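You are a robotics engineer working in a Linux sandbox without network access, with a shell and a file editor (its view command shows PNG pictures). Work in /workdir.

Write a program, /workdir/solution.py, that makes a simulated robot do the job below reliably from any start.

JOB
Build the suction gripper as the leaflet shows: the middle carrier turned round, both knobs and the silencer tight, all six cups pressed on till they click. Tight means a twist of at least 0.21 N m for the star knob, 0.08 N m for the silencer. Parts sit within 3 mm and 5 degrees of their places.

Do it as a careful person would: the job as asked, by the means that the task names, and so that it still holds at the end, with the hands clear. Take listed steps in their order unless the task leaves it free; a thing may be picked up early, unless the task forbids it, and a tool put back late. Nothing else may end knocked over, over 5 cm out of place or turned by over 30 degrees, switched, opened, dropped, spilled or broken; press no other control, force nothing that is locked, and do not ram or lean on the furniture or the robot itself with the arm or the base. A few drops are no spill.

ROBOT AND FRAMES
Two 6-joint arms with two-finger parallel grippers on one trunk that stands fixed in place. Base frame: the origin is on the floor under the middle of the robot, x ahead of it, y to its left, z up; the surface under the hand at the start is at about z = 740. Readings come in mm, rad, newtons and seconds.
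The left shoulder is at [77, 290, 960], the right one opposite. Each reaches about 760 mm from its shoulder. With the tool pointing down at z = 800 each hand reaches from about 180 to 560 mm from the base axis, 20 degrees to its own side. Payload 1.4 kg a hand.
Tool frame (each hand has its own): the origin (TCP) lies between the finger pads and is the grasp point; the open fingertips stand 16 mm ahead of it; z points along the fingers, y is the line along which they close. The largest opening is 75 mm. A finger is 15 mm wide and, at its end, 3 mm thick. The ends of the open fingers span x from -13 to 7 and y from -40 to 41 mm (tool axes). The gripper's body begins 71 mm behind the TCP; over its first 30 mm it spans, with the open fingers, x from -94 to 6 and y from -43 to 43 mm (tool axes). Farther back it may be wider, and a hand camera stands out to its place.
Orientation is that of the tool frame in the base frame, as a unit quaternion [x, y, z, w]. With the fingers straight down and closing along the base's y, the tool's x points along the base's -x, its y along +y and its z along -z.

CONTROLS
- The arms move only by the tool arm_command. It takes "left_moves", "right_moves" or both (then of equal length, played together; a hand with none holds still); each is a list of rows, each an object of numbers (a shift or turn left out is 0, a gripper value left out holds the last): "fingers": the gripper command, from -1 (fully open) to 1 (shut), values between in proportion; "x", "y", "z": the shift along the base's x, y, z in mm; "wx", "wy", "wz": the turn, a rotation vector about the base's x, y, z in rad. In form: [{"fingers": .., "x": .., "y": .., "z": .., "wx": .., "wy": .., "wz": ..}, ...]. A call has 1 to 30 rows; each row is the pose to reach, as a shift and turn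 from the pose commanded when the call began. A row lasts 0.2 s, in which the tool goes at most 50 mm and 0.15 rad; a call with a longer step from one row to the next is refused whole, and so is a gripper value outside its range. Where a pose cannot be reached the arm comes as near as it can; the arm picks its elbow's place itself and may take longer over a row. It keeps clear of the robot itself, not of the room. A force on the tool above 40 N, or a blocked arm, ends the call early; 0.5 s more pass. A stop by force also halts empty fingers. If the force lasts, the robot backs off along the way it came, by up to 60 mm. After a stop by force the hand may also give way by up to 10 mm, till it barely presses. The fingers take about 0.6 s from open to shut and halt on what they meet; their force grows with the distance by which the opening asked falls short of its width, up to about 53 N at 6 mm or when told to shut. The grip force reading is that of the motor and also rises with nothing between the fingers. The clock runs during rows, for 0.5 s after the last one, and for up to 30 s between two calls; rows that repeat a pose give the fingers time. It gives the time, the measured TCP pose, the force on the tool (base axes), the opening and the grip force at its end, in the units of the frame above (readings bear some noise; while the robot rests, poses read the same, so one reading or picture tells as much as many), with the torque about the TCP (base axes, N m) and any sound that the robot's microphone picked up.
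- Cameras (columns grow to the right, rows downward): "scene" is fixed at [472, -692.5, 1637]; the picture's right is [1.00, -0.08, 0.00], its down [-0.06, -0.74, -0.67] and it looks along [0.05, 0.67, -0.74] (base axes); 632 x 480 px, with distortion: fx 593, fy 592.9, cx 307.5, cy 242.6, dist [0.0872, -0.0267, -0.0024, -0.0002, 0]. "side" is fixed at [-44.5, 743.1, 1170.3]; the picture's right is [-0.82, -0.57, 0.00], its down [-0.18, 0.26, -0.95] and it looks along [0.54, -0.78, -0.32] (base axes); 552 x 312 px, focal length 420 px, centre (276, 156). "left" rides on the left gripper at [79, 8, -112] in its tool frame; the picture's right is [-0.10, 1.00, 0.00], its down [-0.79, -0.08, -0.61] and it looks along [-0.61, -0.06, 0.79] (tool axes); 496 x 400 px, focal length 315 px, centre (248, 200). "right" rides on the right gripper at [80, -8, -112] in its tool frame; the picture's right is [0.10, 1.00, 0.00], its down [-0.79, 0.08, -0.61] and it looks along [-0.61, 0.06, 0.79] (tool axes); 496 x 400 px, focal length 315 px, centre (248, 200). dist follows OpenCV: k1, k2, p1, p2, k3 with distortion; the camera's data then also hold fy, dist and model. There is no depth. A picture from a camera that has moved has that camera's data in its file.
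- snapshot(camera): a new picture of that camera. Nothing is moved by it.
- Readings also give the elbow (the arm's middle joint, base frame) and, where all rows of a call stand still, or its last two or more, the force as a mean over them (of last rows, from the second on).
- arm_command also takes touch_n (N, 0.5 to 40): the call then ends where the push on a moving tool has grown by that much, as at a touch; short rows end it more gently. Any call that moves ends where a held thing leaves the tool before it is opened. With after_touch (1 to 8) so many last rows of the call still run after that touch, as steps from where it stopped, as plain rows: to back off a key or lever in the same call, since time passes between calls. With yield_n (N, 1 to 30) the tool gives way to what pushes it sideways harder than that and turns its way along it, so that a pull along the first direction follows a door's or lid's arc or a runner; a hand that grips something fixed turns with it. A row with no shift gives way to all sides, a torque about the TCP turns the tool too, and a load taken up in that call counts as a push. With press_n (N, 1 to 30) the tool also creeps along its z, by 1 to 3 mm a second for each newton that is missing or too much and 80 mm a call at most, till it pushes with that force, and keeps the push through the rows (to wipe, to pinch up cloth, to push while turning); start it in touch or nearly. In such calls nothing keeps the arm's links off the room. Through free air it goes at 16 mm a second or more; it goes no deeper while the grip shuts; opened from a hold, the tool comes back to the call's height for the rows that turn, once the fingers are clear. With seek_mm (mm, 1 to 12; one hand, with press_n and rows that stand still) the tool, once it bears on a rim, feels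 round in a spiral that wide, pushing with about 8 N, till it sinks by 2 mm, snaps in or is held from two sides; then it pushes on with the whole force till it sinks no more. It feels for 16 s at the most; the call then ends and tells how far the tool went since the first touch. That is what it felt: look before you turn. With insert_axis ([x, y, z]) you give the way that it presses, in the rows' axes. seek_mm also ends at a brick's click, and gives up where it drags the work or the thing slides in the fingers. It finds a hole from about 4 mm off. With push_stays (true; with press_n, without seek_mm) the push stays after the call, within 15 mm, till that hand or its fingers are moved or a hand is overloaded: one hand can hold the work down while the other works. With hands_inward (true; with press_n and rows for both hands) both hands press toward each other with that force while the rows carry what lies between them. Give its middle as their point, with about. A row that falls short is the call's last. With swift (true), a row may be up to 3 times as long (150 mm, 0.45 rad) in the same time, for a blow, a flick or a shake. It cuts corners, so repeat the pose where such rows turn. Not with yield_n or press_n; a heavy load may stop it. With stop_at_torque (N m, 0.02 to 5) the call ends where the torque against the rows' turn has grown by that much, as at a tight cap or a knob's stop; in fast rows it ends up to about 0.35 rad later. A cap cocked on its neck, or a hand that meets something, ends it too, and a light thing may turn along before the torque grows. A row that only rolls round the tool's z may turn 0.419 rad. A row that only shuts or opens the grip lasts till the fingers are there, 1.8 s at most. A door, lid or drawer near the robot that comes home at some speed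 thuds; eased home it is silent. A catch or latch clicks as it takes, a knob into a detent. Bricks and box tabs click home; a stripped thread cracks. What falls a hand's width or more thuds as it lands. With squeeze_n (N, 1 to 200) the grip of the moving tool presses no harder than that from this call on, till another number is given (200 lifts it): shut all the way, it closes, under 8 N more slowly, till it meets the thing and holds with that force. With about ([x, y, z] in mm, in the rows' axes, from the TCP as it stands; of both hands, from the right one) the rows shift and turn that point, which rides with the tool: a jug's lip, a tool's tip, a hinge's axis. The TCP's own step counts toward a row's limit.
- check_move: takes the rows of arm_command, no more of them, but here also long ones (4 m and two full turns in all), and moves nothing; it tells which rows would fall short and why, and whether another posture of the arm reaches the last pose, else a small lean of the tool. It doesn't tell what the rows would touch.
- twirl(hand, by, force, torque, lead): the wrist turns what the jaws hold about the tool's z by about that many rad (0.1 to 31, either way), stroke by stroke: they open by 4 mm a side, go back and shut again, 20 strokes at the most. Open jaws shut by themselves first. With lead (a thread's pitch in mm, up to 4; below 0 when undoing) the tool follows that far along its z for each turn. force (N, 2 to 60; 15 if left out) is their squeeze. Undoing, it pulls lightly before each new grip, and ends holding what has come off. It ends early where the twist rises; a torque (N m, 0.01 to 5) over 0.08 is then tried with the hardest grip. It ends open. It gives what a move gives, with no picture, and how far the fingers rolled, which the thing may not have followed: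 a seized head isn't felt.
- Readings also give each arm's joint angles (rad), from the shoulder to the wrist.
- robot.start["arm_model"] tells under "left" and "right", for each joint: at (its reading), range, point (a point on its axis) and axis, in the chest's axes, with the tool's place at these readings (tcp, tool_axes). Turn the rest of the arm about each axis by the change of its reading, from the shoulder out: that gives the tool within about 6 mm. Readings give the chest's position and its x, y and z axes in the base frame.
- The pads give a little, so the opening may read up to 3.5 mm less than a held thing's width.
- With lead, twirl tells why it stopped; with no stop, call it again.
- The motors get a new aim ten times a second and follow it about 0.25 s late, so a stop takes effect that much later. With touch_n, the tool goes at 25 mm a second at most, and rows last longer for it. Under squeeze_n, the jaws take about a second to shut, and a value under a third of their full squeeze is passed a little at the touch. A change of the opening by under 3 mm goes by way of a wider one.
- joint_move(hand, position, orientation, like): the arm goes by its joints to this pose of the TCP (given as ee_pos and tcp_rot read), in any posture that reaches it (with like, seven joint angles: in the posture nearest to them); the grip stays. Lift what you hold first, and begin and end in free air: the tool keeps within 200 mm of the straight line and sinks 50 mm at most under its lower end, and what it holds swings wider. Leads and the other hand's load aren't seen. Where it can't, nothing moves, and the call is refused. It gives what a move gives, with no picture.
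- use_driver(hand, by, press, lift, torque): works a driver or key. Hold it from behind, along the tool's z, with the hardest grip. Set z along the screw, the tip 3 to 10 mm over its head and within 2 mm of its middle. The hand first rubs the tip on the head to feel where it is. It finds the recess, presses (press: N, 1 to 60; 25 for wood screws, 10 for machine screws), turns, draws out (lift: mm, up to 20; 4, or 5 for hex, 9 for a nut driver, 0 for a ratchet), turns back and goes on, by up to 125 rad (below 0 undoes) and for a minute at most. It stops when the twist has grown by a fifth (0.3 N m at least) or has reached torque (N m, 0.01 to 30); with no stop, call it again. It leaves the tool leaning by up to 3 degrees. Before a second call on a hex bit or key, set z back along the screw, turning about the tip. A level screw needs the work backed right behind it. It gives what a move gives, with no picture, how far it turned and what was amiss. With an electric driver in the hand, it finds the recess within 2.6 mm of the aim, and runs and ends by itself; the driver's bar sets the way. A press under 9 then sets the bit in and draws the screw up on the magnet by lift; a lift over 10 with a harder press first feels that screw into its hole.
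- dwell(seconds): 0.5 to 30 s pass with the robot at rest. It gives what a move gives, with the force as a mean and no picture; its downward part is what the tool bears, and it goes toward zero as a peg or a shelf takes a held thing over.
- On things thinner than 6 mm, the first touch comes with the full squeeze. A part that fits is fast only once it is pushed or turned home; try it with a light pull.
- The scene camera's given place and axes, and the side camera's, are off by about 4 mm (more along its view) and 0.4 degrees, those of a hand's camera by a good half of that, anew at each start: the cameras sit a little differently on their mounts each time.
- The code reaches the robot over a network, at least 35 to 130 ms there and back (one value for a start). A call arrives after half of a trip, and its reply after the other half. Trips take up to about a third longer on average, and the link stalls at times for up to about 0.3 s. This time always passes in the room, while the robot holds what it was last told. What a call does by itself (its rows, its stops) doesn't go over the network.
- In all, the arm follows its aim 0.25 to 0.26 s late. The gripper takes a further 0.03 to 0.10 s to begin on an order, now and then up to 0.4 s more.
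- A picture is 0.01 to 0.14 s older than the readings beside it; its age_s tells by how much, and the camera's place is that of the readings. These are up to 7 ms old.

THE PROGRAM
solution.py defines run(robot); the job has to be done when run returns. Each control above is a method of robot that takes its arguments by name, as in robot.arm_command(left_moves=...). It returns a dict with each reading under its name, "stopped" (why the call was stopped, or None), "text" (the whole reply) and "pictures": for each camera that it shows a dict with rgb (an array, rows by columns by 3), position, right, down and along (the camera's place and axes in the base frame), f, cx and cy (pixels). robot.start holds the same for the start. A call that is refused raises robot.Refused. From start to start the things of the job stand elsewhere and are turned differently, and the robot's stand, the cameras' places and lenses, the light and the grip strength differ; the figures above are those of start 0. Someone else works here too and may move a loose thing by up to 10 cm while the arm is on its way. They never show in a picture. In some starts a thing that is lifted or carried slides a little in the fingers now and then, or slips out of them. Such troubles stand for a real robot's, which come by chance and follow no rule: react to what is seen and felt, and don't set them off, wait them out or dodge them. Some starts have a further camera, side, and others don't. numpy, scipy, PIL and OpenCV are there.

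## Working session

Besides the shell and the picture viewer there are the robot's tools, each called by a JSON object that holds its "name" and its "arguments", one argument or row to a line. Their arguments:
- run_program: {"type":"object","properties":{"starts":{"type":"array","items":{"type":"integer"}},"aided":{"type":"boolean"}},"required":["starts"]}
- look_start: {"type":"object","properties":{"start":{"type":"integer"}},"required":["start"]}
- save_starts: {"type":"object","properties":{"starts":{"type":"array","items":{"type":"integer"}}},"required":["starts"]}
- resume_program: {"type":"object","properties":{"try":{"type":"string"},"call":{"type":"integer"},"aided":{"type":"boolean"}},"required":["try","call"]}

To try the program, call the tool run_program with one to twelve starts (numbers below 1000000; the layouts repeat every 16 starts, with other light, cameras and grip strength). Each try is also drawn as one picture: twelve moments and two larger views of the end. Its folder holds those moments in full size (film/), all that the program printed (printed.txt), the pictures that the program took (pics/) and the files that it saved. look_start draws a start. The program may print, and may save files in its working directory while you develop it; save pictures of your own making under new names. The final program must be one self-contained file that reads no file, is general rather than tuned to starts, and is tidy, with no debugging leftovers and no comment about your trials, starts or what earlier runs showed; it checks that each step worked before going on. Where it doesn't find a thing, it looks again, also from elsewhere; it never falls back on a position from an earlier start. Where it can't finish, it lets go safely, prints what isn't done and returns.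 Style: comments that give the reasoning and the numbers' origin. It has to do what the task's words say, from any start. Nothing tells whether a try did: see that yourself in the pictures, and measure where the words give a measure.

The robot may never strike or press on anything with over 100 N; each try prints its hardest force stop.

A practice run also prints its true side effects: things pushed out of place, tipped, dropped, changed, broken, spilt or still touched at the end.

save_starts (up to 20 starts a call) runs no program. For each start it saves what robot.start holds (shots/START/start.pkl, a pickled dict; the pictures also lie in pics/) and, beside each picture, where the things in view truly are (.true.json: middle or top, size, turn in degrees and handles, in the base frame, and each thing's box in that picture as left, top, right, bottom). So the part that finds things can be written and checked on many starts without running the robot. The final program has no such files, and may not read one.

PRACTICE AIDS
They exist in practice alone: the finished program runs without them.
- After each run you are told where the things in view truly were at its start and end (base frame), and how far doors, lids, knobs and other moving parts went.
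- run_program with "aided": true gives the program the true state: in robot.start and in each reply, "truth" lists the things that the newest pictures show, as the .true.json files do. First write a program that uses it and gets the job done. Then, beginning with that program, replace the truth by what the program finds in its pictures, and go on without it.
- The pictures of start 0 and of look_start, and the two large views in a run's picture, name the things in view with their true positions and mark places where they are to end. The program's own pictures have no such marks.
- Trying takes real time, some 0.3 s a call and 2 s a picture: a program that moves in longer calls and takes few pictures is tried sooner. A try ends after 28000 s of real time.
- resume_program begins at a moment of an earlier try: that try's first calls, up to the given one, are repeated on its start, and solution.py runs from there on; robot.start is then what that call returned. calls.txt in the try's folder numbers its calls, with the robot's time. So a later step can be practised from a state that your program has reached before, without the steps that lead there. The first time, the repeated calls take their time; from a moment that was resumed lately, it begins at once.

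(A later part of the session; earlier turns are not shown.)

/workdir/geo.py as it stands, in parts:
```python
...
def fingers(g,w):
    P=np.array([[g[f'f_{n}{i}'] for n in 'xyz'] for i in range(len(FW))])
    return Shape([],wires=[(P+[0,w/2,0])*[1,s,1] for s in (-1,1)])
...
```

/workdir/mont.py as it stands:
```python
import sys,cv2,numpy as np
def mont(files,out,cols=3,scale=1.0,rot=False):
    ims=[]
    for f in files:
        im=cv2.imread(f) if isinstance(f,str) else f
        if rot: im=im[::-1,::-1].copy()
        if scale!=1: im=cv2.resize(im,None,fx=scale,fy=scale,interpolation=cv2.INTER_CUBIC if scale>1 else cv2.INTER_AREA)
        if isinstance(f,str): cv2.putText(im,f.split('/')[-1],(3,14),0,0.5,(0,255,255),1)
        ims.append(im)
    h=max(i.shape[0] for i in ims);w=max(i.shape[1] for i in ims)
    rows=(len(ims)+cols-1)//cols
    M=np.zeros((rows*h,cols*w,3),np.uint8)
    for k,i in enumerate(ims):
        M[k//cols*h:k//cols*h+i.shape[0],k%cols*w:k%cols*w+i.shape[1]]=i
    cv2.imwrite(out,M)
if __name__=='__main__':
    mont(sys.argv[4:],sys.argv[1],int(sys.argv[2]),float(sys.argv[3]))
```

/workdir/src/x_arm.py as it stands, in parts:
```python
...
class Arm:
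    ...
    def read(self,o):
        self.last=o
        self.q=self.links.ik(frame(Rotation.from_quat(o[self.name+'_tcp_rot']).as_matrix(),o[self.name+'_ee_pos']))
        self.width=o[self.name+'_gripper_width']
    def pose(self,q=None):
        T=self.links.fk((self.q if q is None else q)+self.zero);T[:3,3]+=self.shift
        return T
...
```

```bash
cd /workdir; cat > src/m0_head.py <<'E'
"""Builds the suction gripper of the leaflet: carriers, clamp bar, star knobs, silencer and cups.

The arms are soft and their readings are off by several degrees, so nothing is placed by readings alone.
Outline models of the parts are fitted to the hand cameras' pictures, the bolted-down base serves as the
calibration target, and the last millimetre of each joint is found by touch.

Lengths are in mm, angles in rad, forces in N. A pose is a 4 x 4 matrix.
"""
import itertools

import cv2
import numpy as np
from scipy.spatial.transform import Rotation

DEG = np.pi / 180
UP = np.array([0., 0., 1.])


# ---------------------------------------------------------------- poses

def rot(axis, angle):
    """Rotation about the x (0), y (1) or z (2) axis."""
    c, s = np.cos(angle), np.sin(angle)
    i, j = (axis + 1) % 3, (axis + 2) % 3
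    R = np.eye(3)
    R[i, i], R[i, j], R[j, i], R[j, j] = c, -s, s, c
    return R


def frame(R=np.eye(3), p=(0, 0, 0)):
    T = np.eye(4)
    T[:3, :3], T[:3, 3] = R, p
    return T


def flat(x, y, z, yaw=0.):
    return frame(rot(2, yaw), (x, y, z))


def from_axes(axes, p):
    """Pose from three axes that are given with few decimals, so not quite square."""
    return frame(Rotation.from_matrix(np.transpose(axes)).as_matrix(), p)


def inv(T):
    return frame(T[:3, :3].T, -T[:3, :3].T @ T[:3, 3])


def apply(T, X):
    return np.asarray(X) @ T[:3, :3].T + T[:3, 3]


def moved(T, shift):
    return frame(T[:3, :3], T[:3, 3] + shift)


def nudge(T, d):
    """T shifted by d[:3] and turned about its own origin by the rotation vector d[3:]."""
    return frame(Rotation.from_rotvec(d[3:]).as_matrix() @ T[:3, :3], T[:3, 3] + d[:3])


def gap(A, B):
    """The nudge that takes B to A."""
    return np.r_[A[:3, 3] - B[:3, 3], Rotation.from_matrix(A[:3, :3] @ B[:3, :3].T).as_rotvec()]


def yaw_of(T):
    return np.arctan2(T[1, 0] - T[0, 1], T[0, 0] + T[1, 1])


def wrap(angle, period=2 * np.pi):
    return (angle + period / 2) % period - period / 2


def norm(v):
    return np.linalg.norm(v, axis=-1)


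def trust(mm, degrees):
    """Information matrix of a pose that is known to so many mm and degrees (one number or one per axis)."""
    return np.diag(np.r_[np.ones(3) * mm, np.ones(3) * degrees * DEG] ** -2.)


DOWN = np.diag([-1., 1., -1.])


def hand(heading=0., lean=0., side=0.):
    """Tool orientation: fingers down, leaning so that they point toward the heading, tilted to one side."""
    return rot(2, heading) @ rot(0, side) @ rot(1, -lean) @ DOWN

E
cat > src/m1_shapes.py <<'E'

# ---------------------------------------------------------------- shapes

def ring(x0, x1, y0, y1, z):
    return np.array([[x0, y0, z], [x1, y0, z], [x1, y1, z], [x0, y1, z]], float)


def box(x0, x1, y0, y1, z0, z1):
    return [(ring(x0, x1, y0, y1, z0), ring(x0, x1, y0, y1, z1))]


def lathe(x, y, *profile, n=24):
    """Cone frustums through the (radius, height) points of the profile; a radius may vary round the rim."""
    a = np.arange(n) * 2 * np.pi / n
    grow = np.cos(np.pi / n) ** -.67        # the polygon then has the circle's mean radius
    rings = [np.c_[x + r * grow * np.cos(a), y + r * grow * np.sin(a), np.full(n, z)] for r, z in profile]
    return [(lo, hi) for lo, hi in zip(rings, rings[1:]) if hi[0, 2] > lo[0, 2]]


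def spot(x, y, r, z):
    """A circle drawn on a level face."""
    return lathe(x, y, (r, z), (r, z + .01))


def patch(a, b, c, d, step):
    """Points about a step apart on the quadrangle with the opposite sides a-b and c-d."""
    u, v = ((np.arange(n) + .5) / n for n in (int(norm(a - b) / step) + 1, int(norm(a - c) / step) + 1))
    u, v = u[:, None, None], v[None, :, None]
    return ((a * u + b * (1 - u)) * v + (c * u + d * (1 - u)) * (1 - v)).reshape(-1, 3)


class Shape:
    """A union of convex solids, each spanned by a lower and an upper ring of corners.

    The solids are given by colour. Those named 'unseen' hide what is behind them and are in the way,
    but their edges are too faint or too rough to fit to. Wires are bare edges.
    """
    FACES = 26      # 24 sides and two ends at most

    def __init__(self, wires=(), **coloured):
        self.solids = [solid for solids in coloured.values() for solid in solids]
        self.colours = [colour for colour, solids in coloured.items() for _ in solids]
        self.planes = np.zeros((len(self.solids), self.FACES, 4))
        self.planes[:, :, 3] = 1e9
        self.balls = np.zeros((len(self.solids), 4))
        self.samples = None
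        corners, edges, k = [], [np.zeros((0, 5), int)], 0
        for s, (lo, hi) in enumerate(self.solids):
            n = len(lo)
            i, j, one = np.arange(n), (np.arange(n) + 1) % n, np.ones(n, int)
            both = np.vstack([lo, hi])
            middle = both.mean(0)
            N = np.vstack([np.cross(hi[j] - lo, hi - lo[j]), np.cross(lo, lo[j]).sum(0), np.cross(hi, hi[j]).sum(0)])
            C = np.vstack([(lo + lo[j] + hi + hi[j]) / 4, lo.mean(0), hi.mean(0)])
            N *= (np.sign(((C - middle) * N).sum(1)) / norm(N))[:, None]
            self.planes[s, :n + 2] = np.c_[N, (N * C).sum(1)]
            self.balls[s] = np.r_[middle, norm(both - middle).max()]
            if self.colours[s] != 'unseen':
                # An edge is: two corners, the two faces that meet there, and whether it is a sharp one.
                f = self.FACES * s
                edges.append(np.c_[k + n + i, k + n + j, f + i, (f + n + 1) * one, one])
                if norm(hi[0] - lo[0]) > .02:
                    edges.append(np.c_[k + i, k + j, f + i, (f + n) * one, one])
                    edges.append(np.c_[k + j, k + n + j, f + i, f + j, one * (n == 4)])
            corners.append(both)
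            k += 2 * n
        for wire in wires:
            i, one = k + np.arange(len(wire) - 1), np.ones(len(wire) - 1, int)
            edges.append(np.c_[i, i + 1, -one, -one, one])
            corners.append(wire)
            k += len(wire)
        self.corners, self.edges = np.vstack(corners), np.vstack(edges)

    def skin(self):
        """Points at most 5 mm apart all over the surface, and the colour at each."""
        if self.samples is None:
            points, colours = [], []
            for (lo, hi), colour in zip(self.solids, self.colours):
                n = len(lo)
                quads = [(lo[i], lo[i - 1], hi[i], hi[i - 1]) for i in range(0, n, 1 + n // 20)]
                quads += [end[[0, n // 4, 3 * n // 4, n // 2]] for end in (lo, hi)]
                points.append(np.vstack([patch(*quad, 5.) for quad in quads]))
                colours += [colour] * len(points[-1])
            self.samples = np.vstack(points), np.array(colours)
        return self.samples

    def hides(self, eye, X, margin):
        """For each point, whether the shape (grown by the margin) cuts the line of sight to it."""
        length = norm(X - eye)
        ray, centre = (X - eye) / length[:, None], self.balls[:, :3] - eye
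        along, radius = ray @ centre.T, self.balls[:, 3] + 2 * abs(margin)
        i, s = np.nonzero((norm(centre) ** 2 - along ** 2 < radius ** 2) & (along - radius < length[:, None]))
        P = self.planes[s]
        slope = np.einsum('kfj,kj->kf', P[:, :, :3], ray[i])
        t = (P[:, :, 3] + margin - P[:, :, :3] @ eye) / np.where(abs(slope) < 1e-9, 1e-9, slope)
        enter, leave = np.where(slope < -1e-9, t, -1e9).max(1), np.where(slope < -1e-9, 1e9, t).min(1)
        hidden = np.zeros(len(X), bool)
        hidden[i[(enter < leave) & (enter < length[i]) & (leave > 0)]] = True
        return hidden

    def distance(self, X, most):
        """How far the nearest of the points stays outside the shape (never overrated), up to `most`."""
        for planes, ball in zip(self.planes, self.balls):
            near = X[norm(X - ball[:3]) < ball[3] + most]
            if len(near):
                most = min(most, (near @ planes[:, :3].T - planes[:, 3]).max(1).min())
        return most


# All sizes below were measured on the parts in hand camera pictures, to about 0.3 mm.
# The base's frame lies on top of its plate, x toward the ejector; a part's frame lies under its middle.
TABLE, PLATE = 740., 804.           # heights of the mat and of the base's plate
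SLOT, PIN, PIN_TOP = 50., 20.9, 10.     # the pairs of pins stand at y = 0, +-SLOT and x = +-PIN
STUD, STUD_TOP = 89.05, 39.7
NIPPLE, NIPPLE_TOP = 97., 6.8
CARRIER_TOP, STEM = 15.9, 39.05     # the tall stem stands at x = STEM, the short one opposite
BAR_TOP, BOARD_TOP = 11.7, 9.8

BASE = Shape(
    pale=box(-51.2, 51.2, -103.55, 103.55, -18.2, 0),
    dark=box(51.2, 110.4, -11.9, 11.9, -22.9, -1)
    + [s for y in (-SLOT, 0, SLOT) for s in spot(0, y, 6.95, 0)]
    + [s for y in (-SLOT, 0, SLOT) for x in (-PIN, PIN) for s in lathe(x, y, (2.4, 0), (2.4, PIN_TOP), n=12)]
    + [s for y in (-STUD, STUD) for s in lathe(0, y, (3.45, 0), (3.45, STUD_TOP), n=16)],
    brass=lathe(NIPPLE, 0, (4.8, -1), (4.8, NIPPLE_TOP)),
    unseen=box(-56, 56, -56, 56, TABLE - PLATE, -52) + box(-25, 25, -25, 25, -52, -18) + box(63, 83, -36, 0, -21, -3))
CARRIER = Shape(
    dark=box(-50, 50, -11, 11, 0, CARRIER_TOP) + spot(-PIN, 0, 2.9, CARRIER_TOP) + spot(PIN, 0, 2.9, CARRIER_TOP),
    brass=lathe(-STEM, 0, (6.55, 20), (6.55, 25.6), (3.6, 25.6), (3.6, 33), n=16)
    + lathe(STEM, 0, (5.3, 20), (5.3, 43.5), (2.2, 43.5), (2.2, 50.7), n=16),
    unseen=[s for x in (-STEM, STEM) for s in lathe(x, 0, (8.5, CARRIER_TOP), (8.5, 20), n=12)])
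BAR = Shape(red=box(-103, 103, -9, 9, 0, BAR_TOP), dark=spot(-STUD, 0, 4.5, BAR_TOP) + spot(STUD, 0, 4.5, BAR_TOP))
STAR = np.tile([17, 15.4, 13.8, 15.4], 6)
KNOB = Shape(dark=lathe(0, 0, (9.6, 0), (9.6, 8.4), (STAR, 8.4), (STAR, 21.1)) + spot(0, 0, 3.85, 22.31),
             brass=spot(0, 0, 6.9, 22.3))
SILENCER = Shape(dark=lathe(0, 0, (11.2, 0), (11.2, 9.95)), pale=lathe(0, 0, (11.2, 9.95), (11.2, 45)))
LARGE_CUP = Shape(blue=lathe(0, 0, (6.75, 0), (6.75, 10), (13.35, 13), (9.35, 17.55), (13.5, 23.3), (13.5, 24)))
SMALL_CUP = Shape(orange=lathe(0, 0, (5.7, 0), (5.7, 8.45), (9.3, 11.5), (7.4, 15.3), (9.3, 18.3), (9.3, 19)))
BOARD = Shape(pale=box(-71.4, 71.4, -46.5, 46.5, 0, BOARD_TOP))
PEGS = [(x, y) for y in (24., -24.) for x in (-45., 0., 45.)]

# The hand cameras in their tool frames, and the rim of a finger as they see it (y from the pad outward).
MOUNT = {side: from_axes([[-.097 * s, .9952, 0], [-.787, -.077 * s, -.612], [-.609, -.06 * s, .7908]], [79.5, 7.8 * s, -111.4])
         for side, s in (('left', 1), ('right', -1))}
FINGER_RIM = np.array([[5.78, 23.96, -51.66], [5.7, 7.69, -12.5], [5.54, 2.7, 15.62], [4.69, 0, 15.42],
                       [-7.12, -.34, 12.72], [-45.84, 1.36, -29.31]])
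# Cuts through a finger: z, the x of its back edge, its thickness. Its front edge runs straight at x = 5.7.
FINGER_CUTS = [(-66, -90, 24), (-52, -90, 24), (-40, -56, 17), (-12.5, -31, 7.7), (15.6, -5, 2.7)]
GRIPPERS = {}


def gripper(opening):
    """The hand in its tool frame: body, motor, camera and the two wedge-shaped fingers."""
    half = round(opening) / 2
    if half not in GRIPPERS:
        solids = box(-94, 6, -43, 43, -100, -62) + box(-74, -14, -30, 30, -190, -100) + box(70, 103, -19, 19, -137, -105)
        for side in (-1, 1):
            cuts = [ring(back, 5.7, side * half, side * (half + thick), z) for z, back, thick in FINGER_CUTS]
            solids += zip(cuts, cuts[1:])
        GRIPPERS[half] = Shape(unseen=solids[:2] + solids[3:]), Shape(unseen=solids)
    return GRIPPERS[half]

E
cat > src/m2_view.py <<'E'

# ---------------------------------------------------------------- pictures

class Fit:
    """A pose found in a picture: its information matrix, and how many of the outline's points lie on edges."""

    def __init__(self, pose, information=np.zeros((6, 6)), hits=0, points=0):
        self.pose, self.information, self.hits = pose, information, hits
        self.share = hits / max(points, 1)
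        self.merit = self.share * hits ** .3        # a good share counts for more the longer the outline is


class View:
    """A picture and the pose of its camera. `cover` lists (shape, pose) of what is known to block the sight."""
    PAD = 100

    def __init__(self, picture, pose=None, cover=()):
        self.rgb = picture['rgb']
        self.size = np.array(self.rgb.shape[1::-1])
        self.pose = from_axes([picture[k] for k in ('right', 'down', 'along')], picture['position']) if pose is None else pose
        self.f = np.array([picture['f'], picture.get('fy', picture['f'])])
        self.c = np.array([picture['cx'], picture['cy']]) - .5
        self.dist = np.array(picture.get('dist', np.zeros(5)), float)
        self.cover = list(cover)
        self.smooth = cv2.GaussianBlur(self.rgb.astype(np.float32), (0, 0), .6)
        self.gx, self.gy = cv2.Scharr(self.smooth, -1, 1, 0) / 32, cv2.Scharr(self.smooth, -1, 0, 1) / 32
        self.responses, self.masks = {}, None

    def project(self, X):
        P = apply(inv(self.pose), X)
        x, y = (P[..., i] / np.maximum(P[..., 2], 5.) for i in (0, 1))
        k1, k2, p1, p2, k3 = self.dist
        r = np.minimum(x * x + y * y, 1.)
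        k = 1 + r * (k1 + r * (k2 + r * k3))
        return np.stack([x * k + 2 * p1 * x * y + p2 * (r + 2 * x * x),
                         y * k + 2 * p2 * x * y + p1 * (r + 2 * y * y)], -1) * self.f + self.c

    def on_level(self, pixel, z):
        """The point at height z that shows at this pixel."""
        K = np.array([[self.f[0], 0, self.c[0]], [0, self.f[1], self.c[1]], [0, 0, 1]])
        ray = self.pose[:3, :3] @ np.r_[cv2.undistortPoints(np.array([[pixel]], float), K, self.dist).ravel(), 1]
        return self.pose[:3, 3] + ray * (z - self.pose[2, 3]) / min(ray[2], -.01)

    def visible(self, shape, T, X, others):
        W, eye = apply(T, X), self.pose[:3, 3]
        uv = self.project(W)
        ok = ((uv > 3) & (uv < self.size - 4)).all(1) & (apply(inv(self.pose), W)[:, 2] > 20)
        for blocker, U, margin in [(shape, T, -.08)] + [(s, U, 1.) for s, U in self.cover] + [(s, U, .3) for s, U in others]:
            ok[ok] = ~blocker.hides(apply(inv(U), eye), apply(inv(U), W[ok]), margin)
        return ok

    def outline(self, shape, T, others, spacing=2.):
        """Visible points on the shape's rims and sharp edges, some pixels apart, and the edges' directions."""
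        planes = shape.planes.reshape(-1, 4)
        front = np.r_[planes[:, :3] @ apply(inv(T), self.pose[:3, 3]) > planes[:, 3], True]
        a, b, f, g, sharp = shape.edges.T
        keep = (front[f] != front[g]) | (front[f] & (sharp > 0))
        A, B = shape.corners[a[keep]], shape.corners[b[keep]]
        length = np.minimum(norm(self.project(apply(T, A)) - self.project(apply(T, B))), 900) + 1e-9
        end = np.cumsum(length)
        along = np.arange(spacing / 2, end[-1], spacing)
        e = np.searchsorted(end, along)
        X = B[e] + (A - B)[e] * ((end[e] - along) / length[e])[:, None]
        ok = self.visible(shape, T, X, others)
        D = (A - B)[e[ok]]
        return X[ok], D / norm(D)[:, None]

    def normals(self, T, X, D):
        uv = self.project(apply(T, X))
        t = self.project(apply(T, X + .1 * D)) - uv
        return uv, np.c_[t[:, 1], -t[:, 0]] / (norm(t)[:, None] + 1e-12)

    def nearest_edges(self, uv, n, reach):
        """Along each normal: the offset and the contrast of the likeliest edge that runs the right way."""
        s = np.arange(-np.ceil(2 * reach) - 1, np.ceil(2 * reach) + 2) / 2
        line = (uv[:, None] + s[:, None] * n[:, None]).astype(np.float32)
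        gx, gy = (cv2.remap(g, line, None, cv2.INTER_CUBIC) for g in (self.gx, self.gy))
        nx, ny = n[:, 0, None, None], n[:, 1, None, None]
        across, askew = norm(gx * nx + gy * ny), norm(gx * ny - gy * nx)
        before, here, after = across[:, :-2], across[:, 1:-1], across[:, 2:]
        peak = (here >= before) & (here > after) & (here > 4) & (askew[:, 1:-1] < .6 * here)    # grain stays under 4
        offset = s[1:-1] + peak * .25 * (before - after) / np.minimum(before + after - 2 * here, -1e-6)
        score = peak * np.sqrt(here) * np.exp(-1.5 * (offset / reach) ** 2)
        best = np.arange(len(uv)), score.argmax(1)
        return offset[best], here[best] * (score[best] > 0)

    def fit(self, shape, T, information, others=(), prior=None, reaches=(5, 4, 3, 2, 1.5, 1.5)):
        """Pulls the outline onto the picture's edges by robust least squares, with a prior on the pose."""
        prior = T if prior is None else prior
        for k, reach in enumerate(reaches):
            if k % 2 == 0:
                X, D = self.outline(shape, T, others)
                if len(X) < 8:
                    return Fit(T)
            uv, n = self.normals(T, X, D)
            offset, contrast = self.nearest_edges(uv, n, reach)
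            goal = uv + offset[:, None] * n
            for _ in range(4):
                W = apply(T, X)
                P = apply(inv(self.pose), W)
                miss = ((goal - self.project(W)) * n).sum(1)
                m = n * self.f / P[:, 2:]
                pull = np.c_[m, -(m * P[:, :2]).sum(1) / P[:, 2]] @ self.pose[:3, :3].T
                J = np.c_[pull, np.cross(W - T[:3, 3], pull)]
                weight = contrast / (contrast + 15) / (1 + (miss / (.3 * reach)) ** 2) / .6 ** 2
                H = J.T @ (J * weight[:, None])
                T = nudge(T, np.linalg.solve(H + information, J.T @ (weight * miss) + information @ gap(prior, T)))
        return Fit(T, H, int(((contrast > 0) & (abs(miss) < .8)).sum()), len(X))

    def response(self, slack):
        """For eight directions, how clear an edge lies within `slack` pixels of each pixel."""
        if slack not in self.responses:
            maps = []
            for angle in np.arange(8) * np.pi / 8:
                c, s = float(np.cos(angle)), float(np.sin(angle))
                m = np.maximum(norm(self.gx * c + self.gy * s) - norm(self.gx * s - self.gy * c) - 2, 0)
                m = cv2.dilate(m / (m + 12), cv2.getStructuringElement(cv2.MORPH_ELLIPSE, (2 * slack + 1,) * 2))
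                maps.append(np.pad(cv2.GaussianBlur(m, (0, 0), 1 + slack / 3), self.PAD))
            self.responses[slack] = maps
        return self.responses[slack]

    def search(self, shape, guesses, reach, information, others=(), slack=3, keep=4, prior=None):
        """Slides each guess's outline over the picture by up to `reach` pixels, then fits the best few."""
        maps, stride, span, slid = self.response(slack), 1 + (slack > 1), 2 * reach + 1, []
        for T in guesses:
            X, D = self.outline(shape, T, others, spacing=max(2., slack + 1.))
            if len(X) < 8:
                continue
            uv, n = self.normals(T, X, D)
            ways = np.round(np.arctan2(n[:, 1], n[:, 0]) * 8 / np.pi).astype(int) % 8
            total = sum(maps[way][v:v + span:stride, u:u + span:stride]
                        for (u, v), way in zip(np.round(uv).astype(int) + self.PAD - reach, ways))
            pixels = np.array(np.unravel_index(total.argmax(), total.shape))[::-1] * stride - reach
            depth = apply(inv(self.pose) @ T, X.mean(0))[2]
            slid.append((total.max() / len(X) ** .8, moved(T, self.pose[:3, :2] @ (pixels / self.f * depth)), T))
        slid.sort(key=lambda s: -s[0])
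        reaches = (2 * slack + 2, slack + 3, slack + 2, 3, 2, 2, 1.5, 1.5)
        fits = [self.fit(shape, T, information, others, guess if prior is None else prior, reaches) for _, T, guess in slid[:keep]]
        return max(fits, key=lambda f: f.merit, default=Fit(guesses[0]))

    def mask(self, colour):
        """Pixels of a colour, after the mat's green has been used to take out the camera's colour cast."""
        if self.masks is None:
            h, s, v = cv2.split(cv2.cvtColor(self.smooth, cv2.COLOR_RGB2HSV))
            green = (h > 90) & (h < 195) & (s > .15) & (v > 50)
            mat = np.median(self.smooth[green], 0) if green.mean() > .02 else MAT
            h, s, v = cv2.split(cv2.cvtColor((self.smooth * (MAT / mat)).astype(np.float32), cv2.COLOR_RGB2HSV))
            self.masks = dict(
                brass=(h > 28) & (h < 70) & (s > .33) & (v > 45),
                red=((h < 12) | (h > 335)) & (s > .45) & (v > 30),
                orange=(h > 4) & (h < 28) & (s > .5) & (v > 50),
                blue=(h > 200) & (h < 240) & (s > .45) & (v > 40),
                pale=(s < .17) & (v > 120),
                dark=(v < 55) | ((v < 150) & ((s < .15) | ((s < .3) & (h > 180)))))
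        return self.masks[colour]

    def paint(self, shape, T, others=()):
        """How well the picture has the shape's colours where it should: 0 to 1, each colour counting alike."""
        X, colours = shape.skin()
        ok = colours != 'unseen'
        ok[ok] = self.visible(shape, T, X[ok], others)
        u, v = np.round(self.project(apply(T, X[ok]))).astype(int).T
        agree = [self.mask(c)[v, u][colours[ok] == c] for c in set(colours[ok])]
        weights = [len(a) ** .5 for a in agree]
        return np.average([a.mean() for a in agree], weights=weights) if agree else 0.

    def blobs(self, colour, z, smallest, largest):
        """Patches of a colour whose area (mm2) lies in the range: their middles, taken to be at height z."""
        _, _, stats, middles = cv2.connectedComponentsWithStats(self.mask(colour).astype(np.uint8))
        found = []
        for pixels, middle in zip(stats[1:, cv2.CC_STAT_AREA], middles[1:]):
            point = self.on_level(middle, z)
            if pixels > 2 and smallest < pixels * (apply(inv(self.pose), point)[2] / self.f[0]) ** 2 < largest:
                found.append(point)
        return found


MAT = np.array([90., 128., 106.])       # the mat's colour where the base's plate looks plain grey

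E
cat > dv.py <<'E'
import pickle,json,glob,time,sys,os
for f in ('m0_head','m1_shapes','m2_view'): exec(open(f'/workdir/src/{f}.py').read())
from mont import mont
np.set_printoptions(precision=1,suppress=True,linewidth=200)
def draw(view,items,s=2,im=None):
    im=cv2.resize(view.rgb[:,:,::-1],None,fx=s,fy=s,interpolation=cv2.INTER_CUBIC) if im is None else im
    for shape,T,others in items:
        X,D=view.outline(shape,T,others)
        if not len(X): continue
        uv,n=view.normals(T,X,D);off,mag=view.nearest_edges(uv,n,1.5)
        for p,o,m in zip(uv,off,mag):
            cv2.circle(im,tuple(np.round(((p+.5)*s-.5)*8).astype(int)),3,(0,255,255) if m>0 and abs(o)<.8 else (255,0,255),-1,cv2.LINE_AA,3)
    return im
def truth(st):
    th={}
    for f in glob.glob(f'/workdir/shots/{st}/pics/*true.json'):
        j=json.load(open(f))
        for t in (j if isinstance(j,list) else j['things']): th[t['name'],tuple(t['centre'])]=t
    return list(th.values())
def classes(v):
    im=np.zeros_like(v.rgb)+np.uint8([0,110,0])
    for c,k in dict(pale=(255,255,255),dark=(0,0,0),blue=(255,0,0),orange=(0,140,255),red=(0,0,255),brass=(0,255,255)).items(): im[v.mask(c)]=k
    return im
E
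cat > s3.py <<'E'
exec(open('dv.py').read())
ims=[]
for st in (0,1,3,5,8,10,4,12):
    s=pickle.load(open(f'shots/{st}/start.pkl','rb'));v=View(s['pictures']['scene'])
    c=v.project(np.array([520,20,750.])).astype(int);ims.append(np.pad(classes(v),((300,300),(300,300),(0,0)))[c[1]+100:c[1]+500,c[0]+52:c[0]+548])
L=pickle.load(open('runs/004_start1/log.pkl','rb'));P=[l['pic'] for l in L if l['kind']=='snap']
for i in (10,14,65,70): ims.append(classes(View(P[i])))
mont(ims,'v/a.png',4)
E
python3 s3.py
```

```text
(no output)
```

View /workdir/v/a.png

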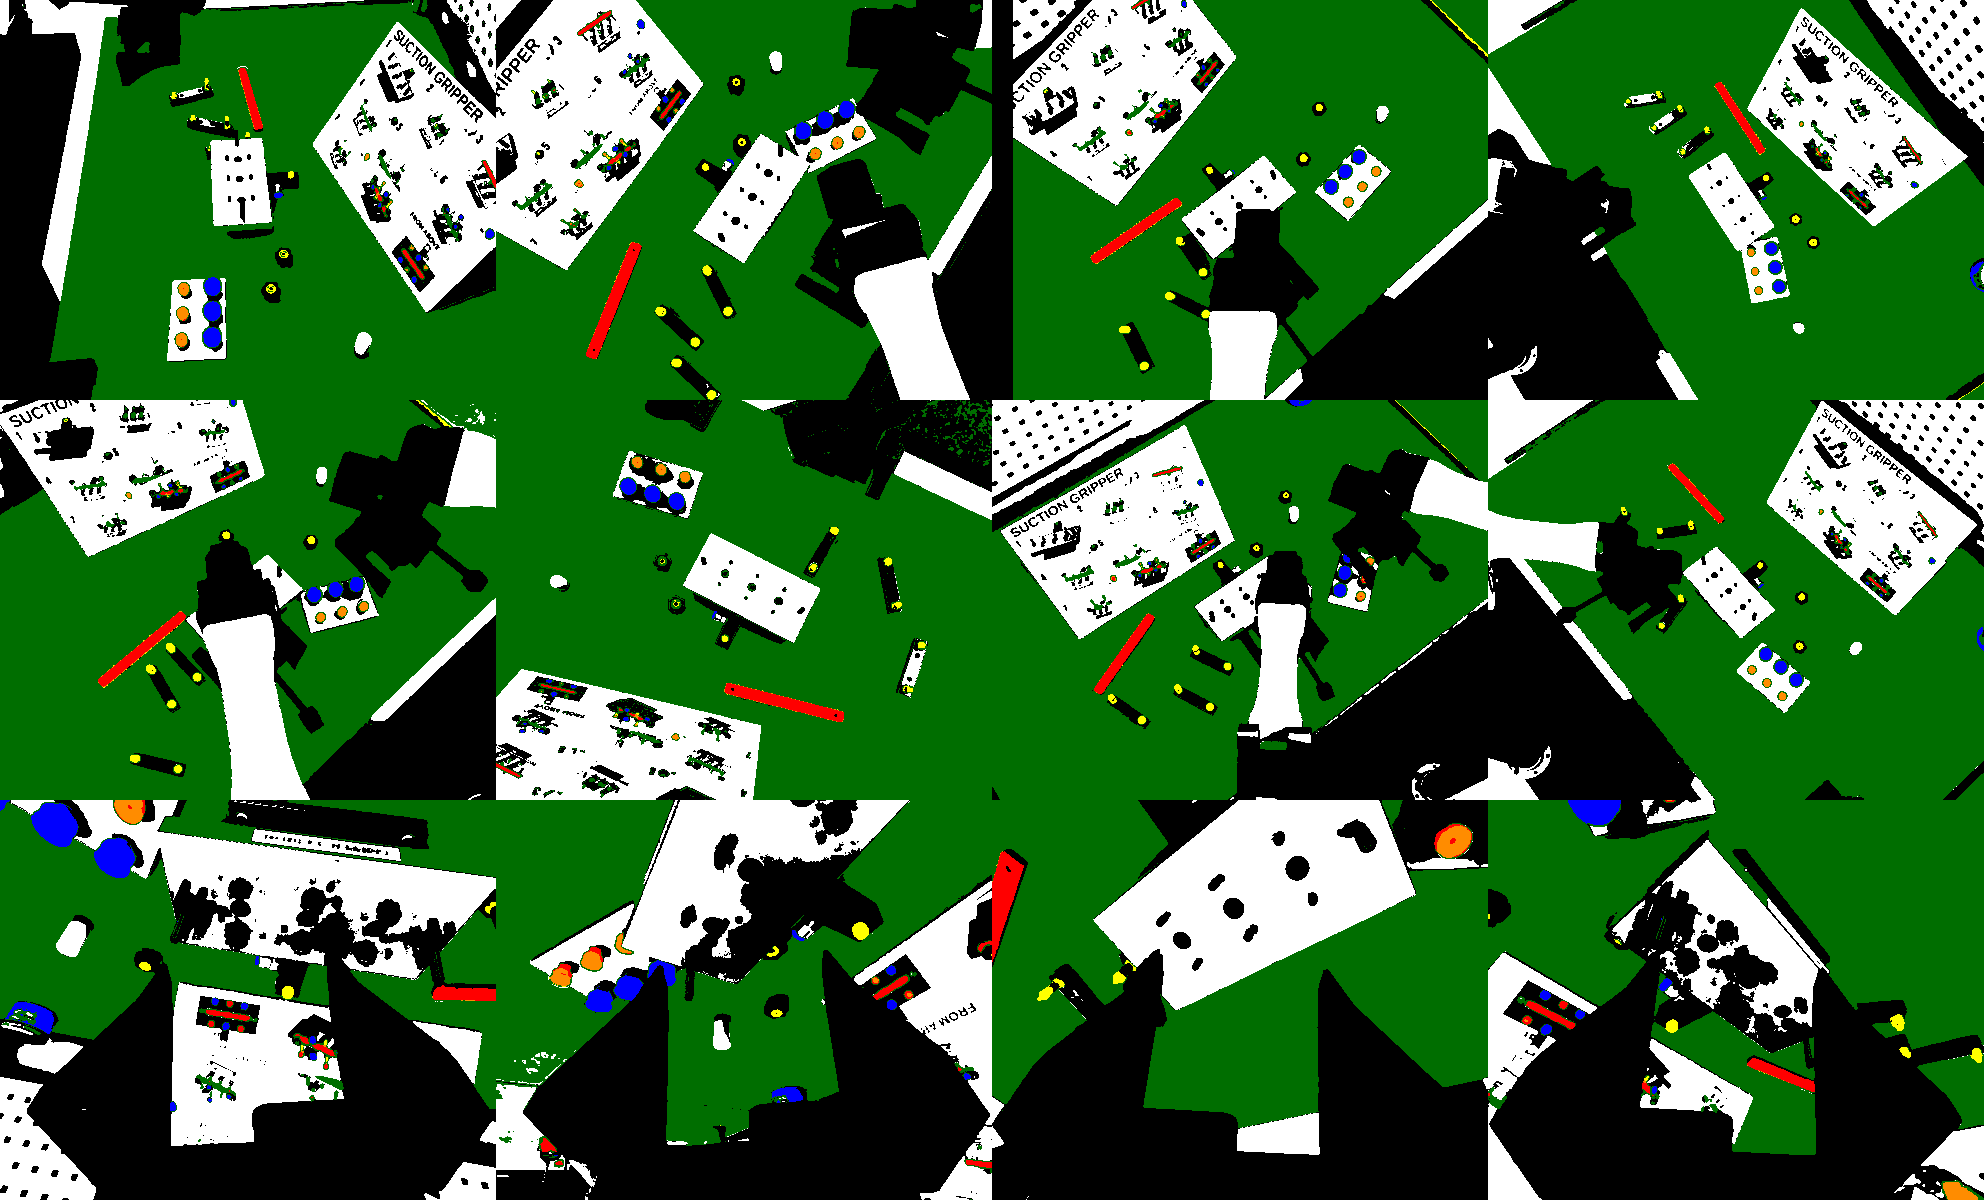

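```bash
cd /workdir; ls; ls src runs; wc -l src/*; cat src/m0_head.py src/m1_shapes.py
```

```text
a1.py
a2.py
a3.py
a4.py
ba0.py
base0.py
bfit.pkl
body.py
body2.py
dv.py
geo.json
geo.py
k1.pkl
k1.py
k2.py
k3.py
k4.py
k5.py
k6.pkl
k6.py
kdata.pkl
kin.py
mont.py
p1.py
pfit.pkl
pics
runs
s1.py
s2.py
s3.py
shots
solution.py
src
start0
t1.py
t2.py
t3.py
t4.py
t5.py
t6.py
t7.py
t8.py
t9.py
v
vis.py
zoom.py
runs:
002_start0
003_start0
004_start0
004_start1
004_start2
005_start0
006_start0
006_start1

src:
a_kin.py
m0_head.py
m1_shapes.py
m2_view.py
x_arm.py
   43 src/a_kin.py
   90 src/m0_head.py
  162 src/m1_shapes.py
  179 src/m2_view.py
   45 src/x_arm.py
  519 total
"""Builds the suction gripper of the leaflet: carriers, clamp bar, star knobs, silencer and cups.

The arms are soft and their readings are off by several degrees, so nothing is placed by readings alone.
Outline models of the parts are fitted to the hand cameras' pictures, the bolted-down base serves as the
calibration target, and the last millimetre of each joint is found by touch.

Lengths are in mm, angles in rad, forces in N. A pose is a 4 x 4 matrix.
"""
import itertools

import cv2
import numpy as np
from scipy.spatial.transform import Rotation

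DEG = np.pi / 180
UP = np.array([0., 0., 1.])


# ---------------------------------------------------------------- poses

def rot(axis, angle):
    """Rotation about the x (0), y (1) or z (2) axis."""
    c, s = np.cos(angle), np.sin(angle)
    i, j = (axis + 1) % 3, (axis + 2) % 3
    R = np.eye(3)
    R[i, i], R[i, j], R[j, i], R[j, j] = c, -s, s, c
    return R


def frame(R=np.eye(3), p=(0, 0, 0)):
    T = np.eye(4)
    T[:3, :3], T[:3, 3] = R, p
    return T


def flat(x, y, z, yaw=0.):
    return frame(rot(2, yaw), (x, y, z))


def from_axes(axes, p):
    """Pose from three axes that are given with few decimals, so not quite square."""
    return frame(Rotation.from_matrix(np.transpose(axes)).as_matrix(), p)


def inv(T):
    return frame(T[:3, :3].T, -T[:3, :3].T @ T[:3, 3])


def apply(T, X):
    return np.asarray(X) @ T[:3, :3].T + T[:3, 3]


def moved(T, shift):
    return frame(T[:3, :3], T[:3, 3] + shift)


def nudge(T, d):
    """T shifted by d[:3] and turned about its own origin by the rotation vector d[3:]."""
    return frame(Rotation.from_rotvec(d[3:]).as_matrix() @ T[:3, :3], T[:3, 3] + d[:3])


def gap(A, B):
    """The nudge that takes B to A."""
    return np.r_[A[:3, 3] - B[:3, 3], Rotation.from_matrix(A[:3, :3] @ B[:3, :3].T).as_rotvec()]


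def yaw_of(T):
    return np.arctan2(T[1, 0] - T[0, 1], T[0, 0] + T[1, 1])


def wrap(angle, period=2 * np.pi):
    return (angle + period / 2) % period - period / 2


def norm(v):
    return np.linalg.norm(v, axis=-1)


def trust(mm, degrees):
    """Information matrix of a pose that is known to so many mm and degrees (one number or one per axis)."""
    return np.diag(np.r_[np.ones(3) * mm, np.ones(3) * degrees * DEG] ** -2.)


DOWN = np.diag([-1., 1., -1.])


def hand(heading=0., lean=0., side=0.):
    """Tool orientation: fingers down, leaning so that they point toward the heading, tilted to one side."""
    return rot(2, heading) @ rot(0, side) @ rot(1, -lean) @ DOWN


# ---------------------------------------------------------------- shapes

def ring(x0, x1, y0, y1, z):
    return np.array([[x0, y0, z], [x1, y0, z], [x1, y1, z], [x0, y1, z]], float)


def box(x0, x1, y0, y1, z0, z1):
    return [(ring(x0, x1, y0, y1, z0), ring(x0, x1, y0, y1, z1))]


def lathe(x, y, *profile, n=24):
    """Cone frustums through the (radius, height) points of the profile; a radius may vary round the rim."""
    a = np.arange(n) * 2 * np.pi / n
    grow = np.cos(np.pi / n) ** -.67        # the polygon then has the circle's mean radius
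    rings = [np.c_[x + r * grow * np.cos(a), y + r * grow * np.sin(a), np.full(n, z)] for r, z in profile]
    return [(lo, hi) for lo, hi in zip(rings, rings[1:]) if hi[0, 2] > lo[0, 2]]


def spot(x, y, r, z):
    """A circle drawn on a level face."""
    return lathe(x, y, (r, z), (r, z + .01))


def patch(a, b, c, d, step):
    """Points about a step apart on the quadrangle with the opposite sides a-b and c-d."""
    u, v = ((np.arange(n) + .5) / n for n in (int(norm(a - b) / step) + 1, int(norm(a - c) / step) + 1))
    u, v = u[:, None, None], v[None, :, None]
    return ((a * u + b * (1 - u)) * v + (c * u + d * (1 - u)) * (1 - v)).reshape(-1, 3)


class Shape:
    """A union of convex solids, each spanned by a lower and an upper ring of corners.

    The solids are given by colour. Those named 'unseen' hide what is behind them and are in the way,
    but their edges are too faint or too rough to fit to. Wires are bare edges.
    """
    FACES = 26      # 24 sides and two ends at most

    def __init__(self, wires=(), **coloured):
        self.solids = [solid for solids in coloured.values() for solid in solids]
        self.colours = [colour for colour, solids in coloured.items() for _ in solids]
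        self.planes = np.zeros((len(self.solids), self.FACES, 4))
        self.planes[:, :, 3] = 1e9
        self.balls = np.zeros((len(self.solids), 4))
        self.samples = None
        corners, edges, k = [], [np.zeros((0, 5), int)], 0
        for s, (lo, hi) in enumerate(self.solids):
            n = len(lo)
            i, j, one = np.arange(n), (np.arange(n) + 1) % n, np.ones(n, int)
            both = np.vstack([lo, hi])
            middle = both.mean(0)
            N = np.vstack([np.cross(hi[j] - lo, hi - lo[j]), np.cross(lo, lo[j]).sum(0), np.cross(hi, hi[j]).sum(0)])
            C = np.vstack([(lo + lo[j] + hi + hi[j]) / 4, lo.mean(0), hi.mean(0)])
            N *= (np.sign(((C - middle) * N).sum(1)) / norm(N))[:, None]
            self.planes[s, :n + 2] = np.c_[N, (N * C).sum(1)]
            self.balls[s] = np.r_[middle, norm(both - middle).max()]
            if self.colours[s] != 'unseen':
                # An edge is: two corners, the two faces that meet there, and whether it is a sharp one.
                f = self.FACES * s
                edges.append(np.c_[k + n + i, k + n + j, f + i, (f + n + 1) * one, one])
                if norm(hi[0] - lo[0]) > .02:
                    edges.append(np.c_[k + i, k + j, f + i, (f + n) * one, one])
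                    edges.append(np.c_[k + j, k + n + j, f + i, f + j, one * (n == 4)])
            corners.append(both)
            k += 2 * n
        for wire in wires:
            i, one = k + np.arange(len(wire) - 1), np.ones(len(wire) - 1, int)
            edges.append(np.c_[i, i + 1, -one, -one, one])
            corners.append(wire)
            k += len(wire)
        self.corners, self.edges = np.vstack(corners), np.vstack(edges)

    def skin(self):
        """Points at most 5 mm apart all over the surface, and the colour at each."""
        if self.samples is None:
            points, colours = [], []
            for (lo, hi), colour in zip(self.solids, self.colours):
                n = len(lo)
                quads = [(lo[i], lo[i - 1], hi[i], hi[i - 1]) for i in range(0, n, 1 + n // 20)]
                quads += [end[[0, n // 4, 3 * n // 4, n // 2]] for end in (lo, hi)]
                points.append(np.vstack([patch(*quad, 5.) for quad in quads]))
                colours += [colour] * len(points[-1])
            self.samples = np.vstack(points), np.array(colours)
        return self.samples

    def hides(self, eye, X, margin):
        """For each point, whether the shape (grown by the margin) cuts the line of sight to it."""
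        length = norm(X - eye)
        ray, centre = (X - eye) / length[:, None], self.balls[:, :3] - eye
        along, radius = ray @ centre.T, self.balls[:, 3] + 2 * abs(margin)
        i, s = np.nonzero((norm(centre) ** 2 - along ** 2 < radius ** 2) & (along - radius < length[:, None]))
        P = self.planes[s]
        slope = np.einsum('kfj,kj->kf', P[:, :, :3], ray[i])
        t = (P[:, :, 3] + margin - P[:, :, :3] @ eye) / np.where(abs(slope) < 1e-9, 1e-9, slope)
        enter, leave = np.where(slope < -1e-9, t, -1e9).max(1), np.where(slope < -1e-9, 1e9, t).min(1)
        hidden = np.zeros(len(X), bool)
        hidden[i[(enter < leave) & (enter < length[i]) & (leave > 0)]] = True
        return hidden

    def distance(self, X, most):
        """How far the nearest of the points stays outside the shape (never overrated), up to `most`."""
        for planes, ball in zip(self.planes, self.balls):
            near = X[norm(X - ball[:3]) < ball[3] + most]
            if len(near):
                most = min(most, (near @ planes[:, :3].T - planes[:, 3]).max(1).min())
        return most


# All sizes below were measured on the parts in hand camera pictures, to about 0.3 mm.
# The base's frame lies on top of its plate, x toward the ejector; a part's frame lies under its middle.
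TABLE, PLATE = 740., 804.           # heights of the mat and of the base's plate
SLOT, PIN, PIN_TOP = 50., 20.9, 10.     # the pairs of pins stand at y = 0, +-SLOT and x = +-PIN
STUD, STUD_TOP = 89.05, 39.7
NIPPLE, NIPPLE_TOP = 97., 6.8
CARRIER_TOP, STEM = 15.9, 39.05     # the tall stem stands at x = STEM, the short one opposite
BAR_TOP, BOARD_TOP = 11.7, 9.8

BASE = Shape(
    pale=box(-51.2, 51.2, -103.55, 103.55, -18.2, 0),
    dark=box(51.2, 110.4, -11.9, 11.9, -22.9, -1)
    + [s for y in (-SLOT, 0, SLOT) for s in spot(0, y, 6.95, 0)]
    + [s for y in (-SLOT, 0, SLOT) for x in (-PIN, PIN) for s in lathe(x, y, (2.4, 0), (2.4, PIN_TOP), n=12)]
    + [s for y in (-STUD, STUD) for s in lathe(0, y, (3.45, 0), (3.45, STUD_TOP), n=16)],
    brass=lathe(NIPPLE, 0, (4.8, -1), (4.8, NIPPLE_TOP)),
    unseen=box(-56, 56, -56, 56, TABLE - PLATE, -52) + box(-25, 25, -25, 25, -52, -18) + box(63, 83, -36, 0, -21, -3))
CARRIER = Shape(
    dark=box(-50, 50, -11, 11, 0, CARRIER_TOP) + spot(-PIN, 0, 2.9, CARRIER_TOP) + spot(PIN, 0, 2.9, CARRIER_TOP),
    brass=lathe(-STEM, 0, (6.55, 20), (6.55, 25.6), (3.6, 25.6), (3.6, 33), n=16)
    + lathe(STEM, 0, (5.3, 20), (5.3, 43.5), (2.2, 43.5), (2.2, 50.7), n=16),
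    unseen=[s for x in (-STEM, STEM) for s in lathe(x, 0, (8.5, CARRIER_TOP), (8.5, 20), n=12)])
BAR = Shape(red=box(-103, 103, -9, 9, 0, BAR_TOP), dark=spot(-STUD, 0, 4.5, BAR_TOP) + spot(STUD, 0, 4.5, BAR_TOP))
STAR = np.tile([17, 15.4, 13.8, 15.4], 6)
KNOB = Shape(dark=lathe(0, 0, (9.6, 0), (9.6, 8.4), (STAR, 8.4), (STAR, 21.1)) + spot(0, 0, 3.85, 22.31),
             brass=spot(0, 0, 6.9, 22.3))
SILENCER = Shape(dark=lathe(0, 0, (11.2, 0), (11.2, 9.95)), pale=lathe(0, 0, (11.2, 9.95), (11.2, 45)))
LARGE_CUP = Shape(blue=lathe(0, 0, (6.75, 0), (6.75, 10), (13.35, 13), (9.35, 17.55), (13.5, 23.3), (13.5, 24)))
SMALL_CUP = Shape(orange=lathe(0, 0, (5.7, 0), (5.7, 8.45), (9.3, 11.5), (7.4, 15.3), (9.3, 18.3), (9.3, 19)))
BOARD = Shape(pale=box(-71.4, 71.4, -46.5, 46.5, 0, BOARD_TOP))
PEGS = [(x, y) for y in (24., -24.) for x in (-45., 0., 45.)]

# The hand cameras in their tool frames, and the rim of a finger as they see it (y from the pad outward).
MOUNT = {side: from_axes([[-.097 * s, .9952, 0], [-.787, -.077 * s, -.612], [-.609, -.06 * s, .7908]], [79.5, 7.8 * s, -111.4])
         for side, s in (('left', 1), ('right', -1))}
FINGER_RIM = np.array([[5.78, 23.96, -51.66], [5.7, 7.69, -12.5], [5.54, 2.7, 15.62], [4.69, 0, 15.42],
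                       [-7.12, -.34, 12.72], [-45.84, 1.36, -29.31]])
# Cuts through a finger: z, the x of its back edge, its thickness. Its front edge runs straight at x = 5.7.
FINGER_CUTS = [(-66, -90, 24), (-52, -90, 24), (-40, -56, 17), (-12.5, -31, 7.7), (15.6, -5, 2.7)]
GRIPPERS = {}


def gripper(opening):
    """The hand in its tool frame: body, motor, camera and the two wedge-shaped fingers."""
    half = round(opening) / 2
    if half not in GRIPPERS:
        solids = box(-94, 6, -43, 43, -100, -62) + box(-74, -14, -30, 30, -190, -100) + box(70, 103, -19, 19, -137, -105)
        for side in (-1, 1):
            cuts = [ring(back, 5.7, side * half, side * (half + thick), z) for z, back, thick in FINGER_CUTS]
            solids += zip(cuts, cuts[1:])
        GRIPPERS[half] = Shape(unseen=solids[:2] + solids[3:]), Shape(unseen=solids)
    return GRIPPERS[half]
```

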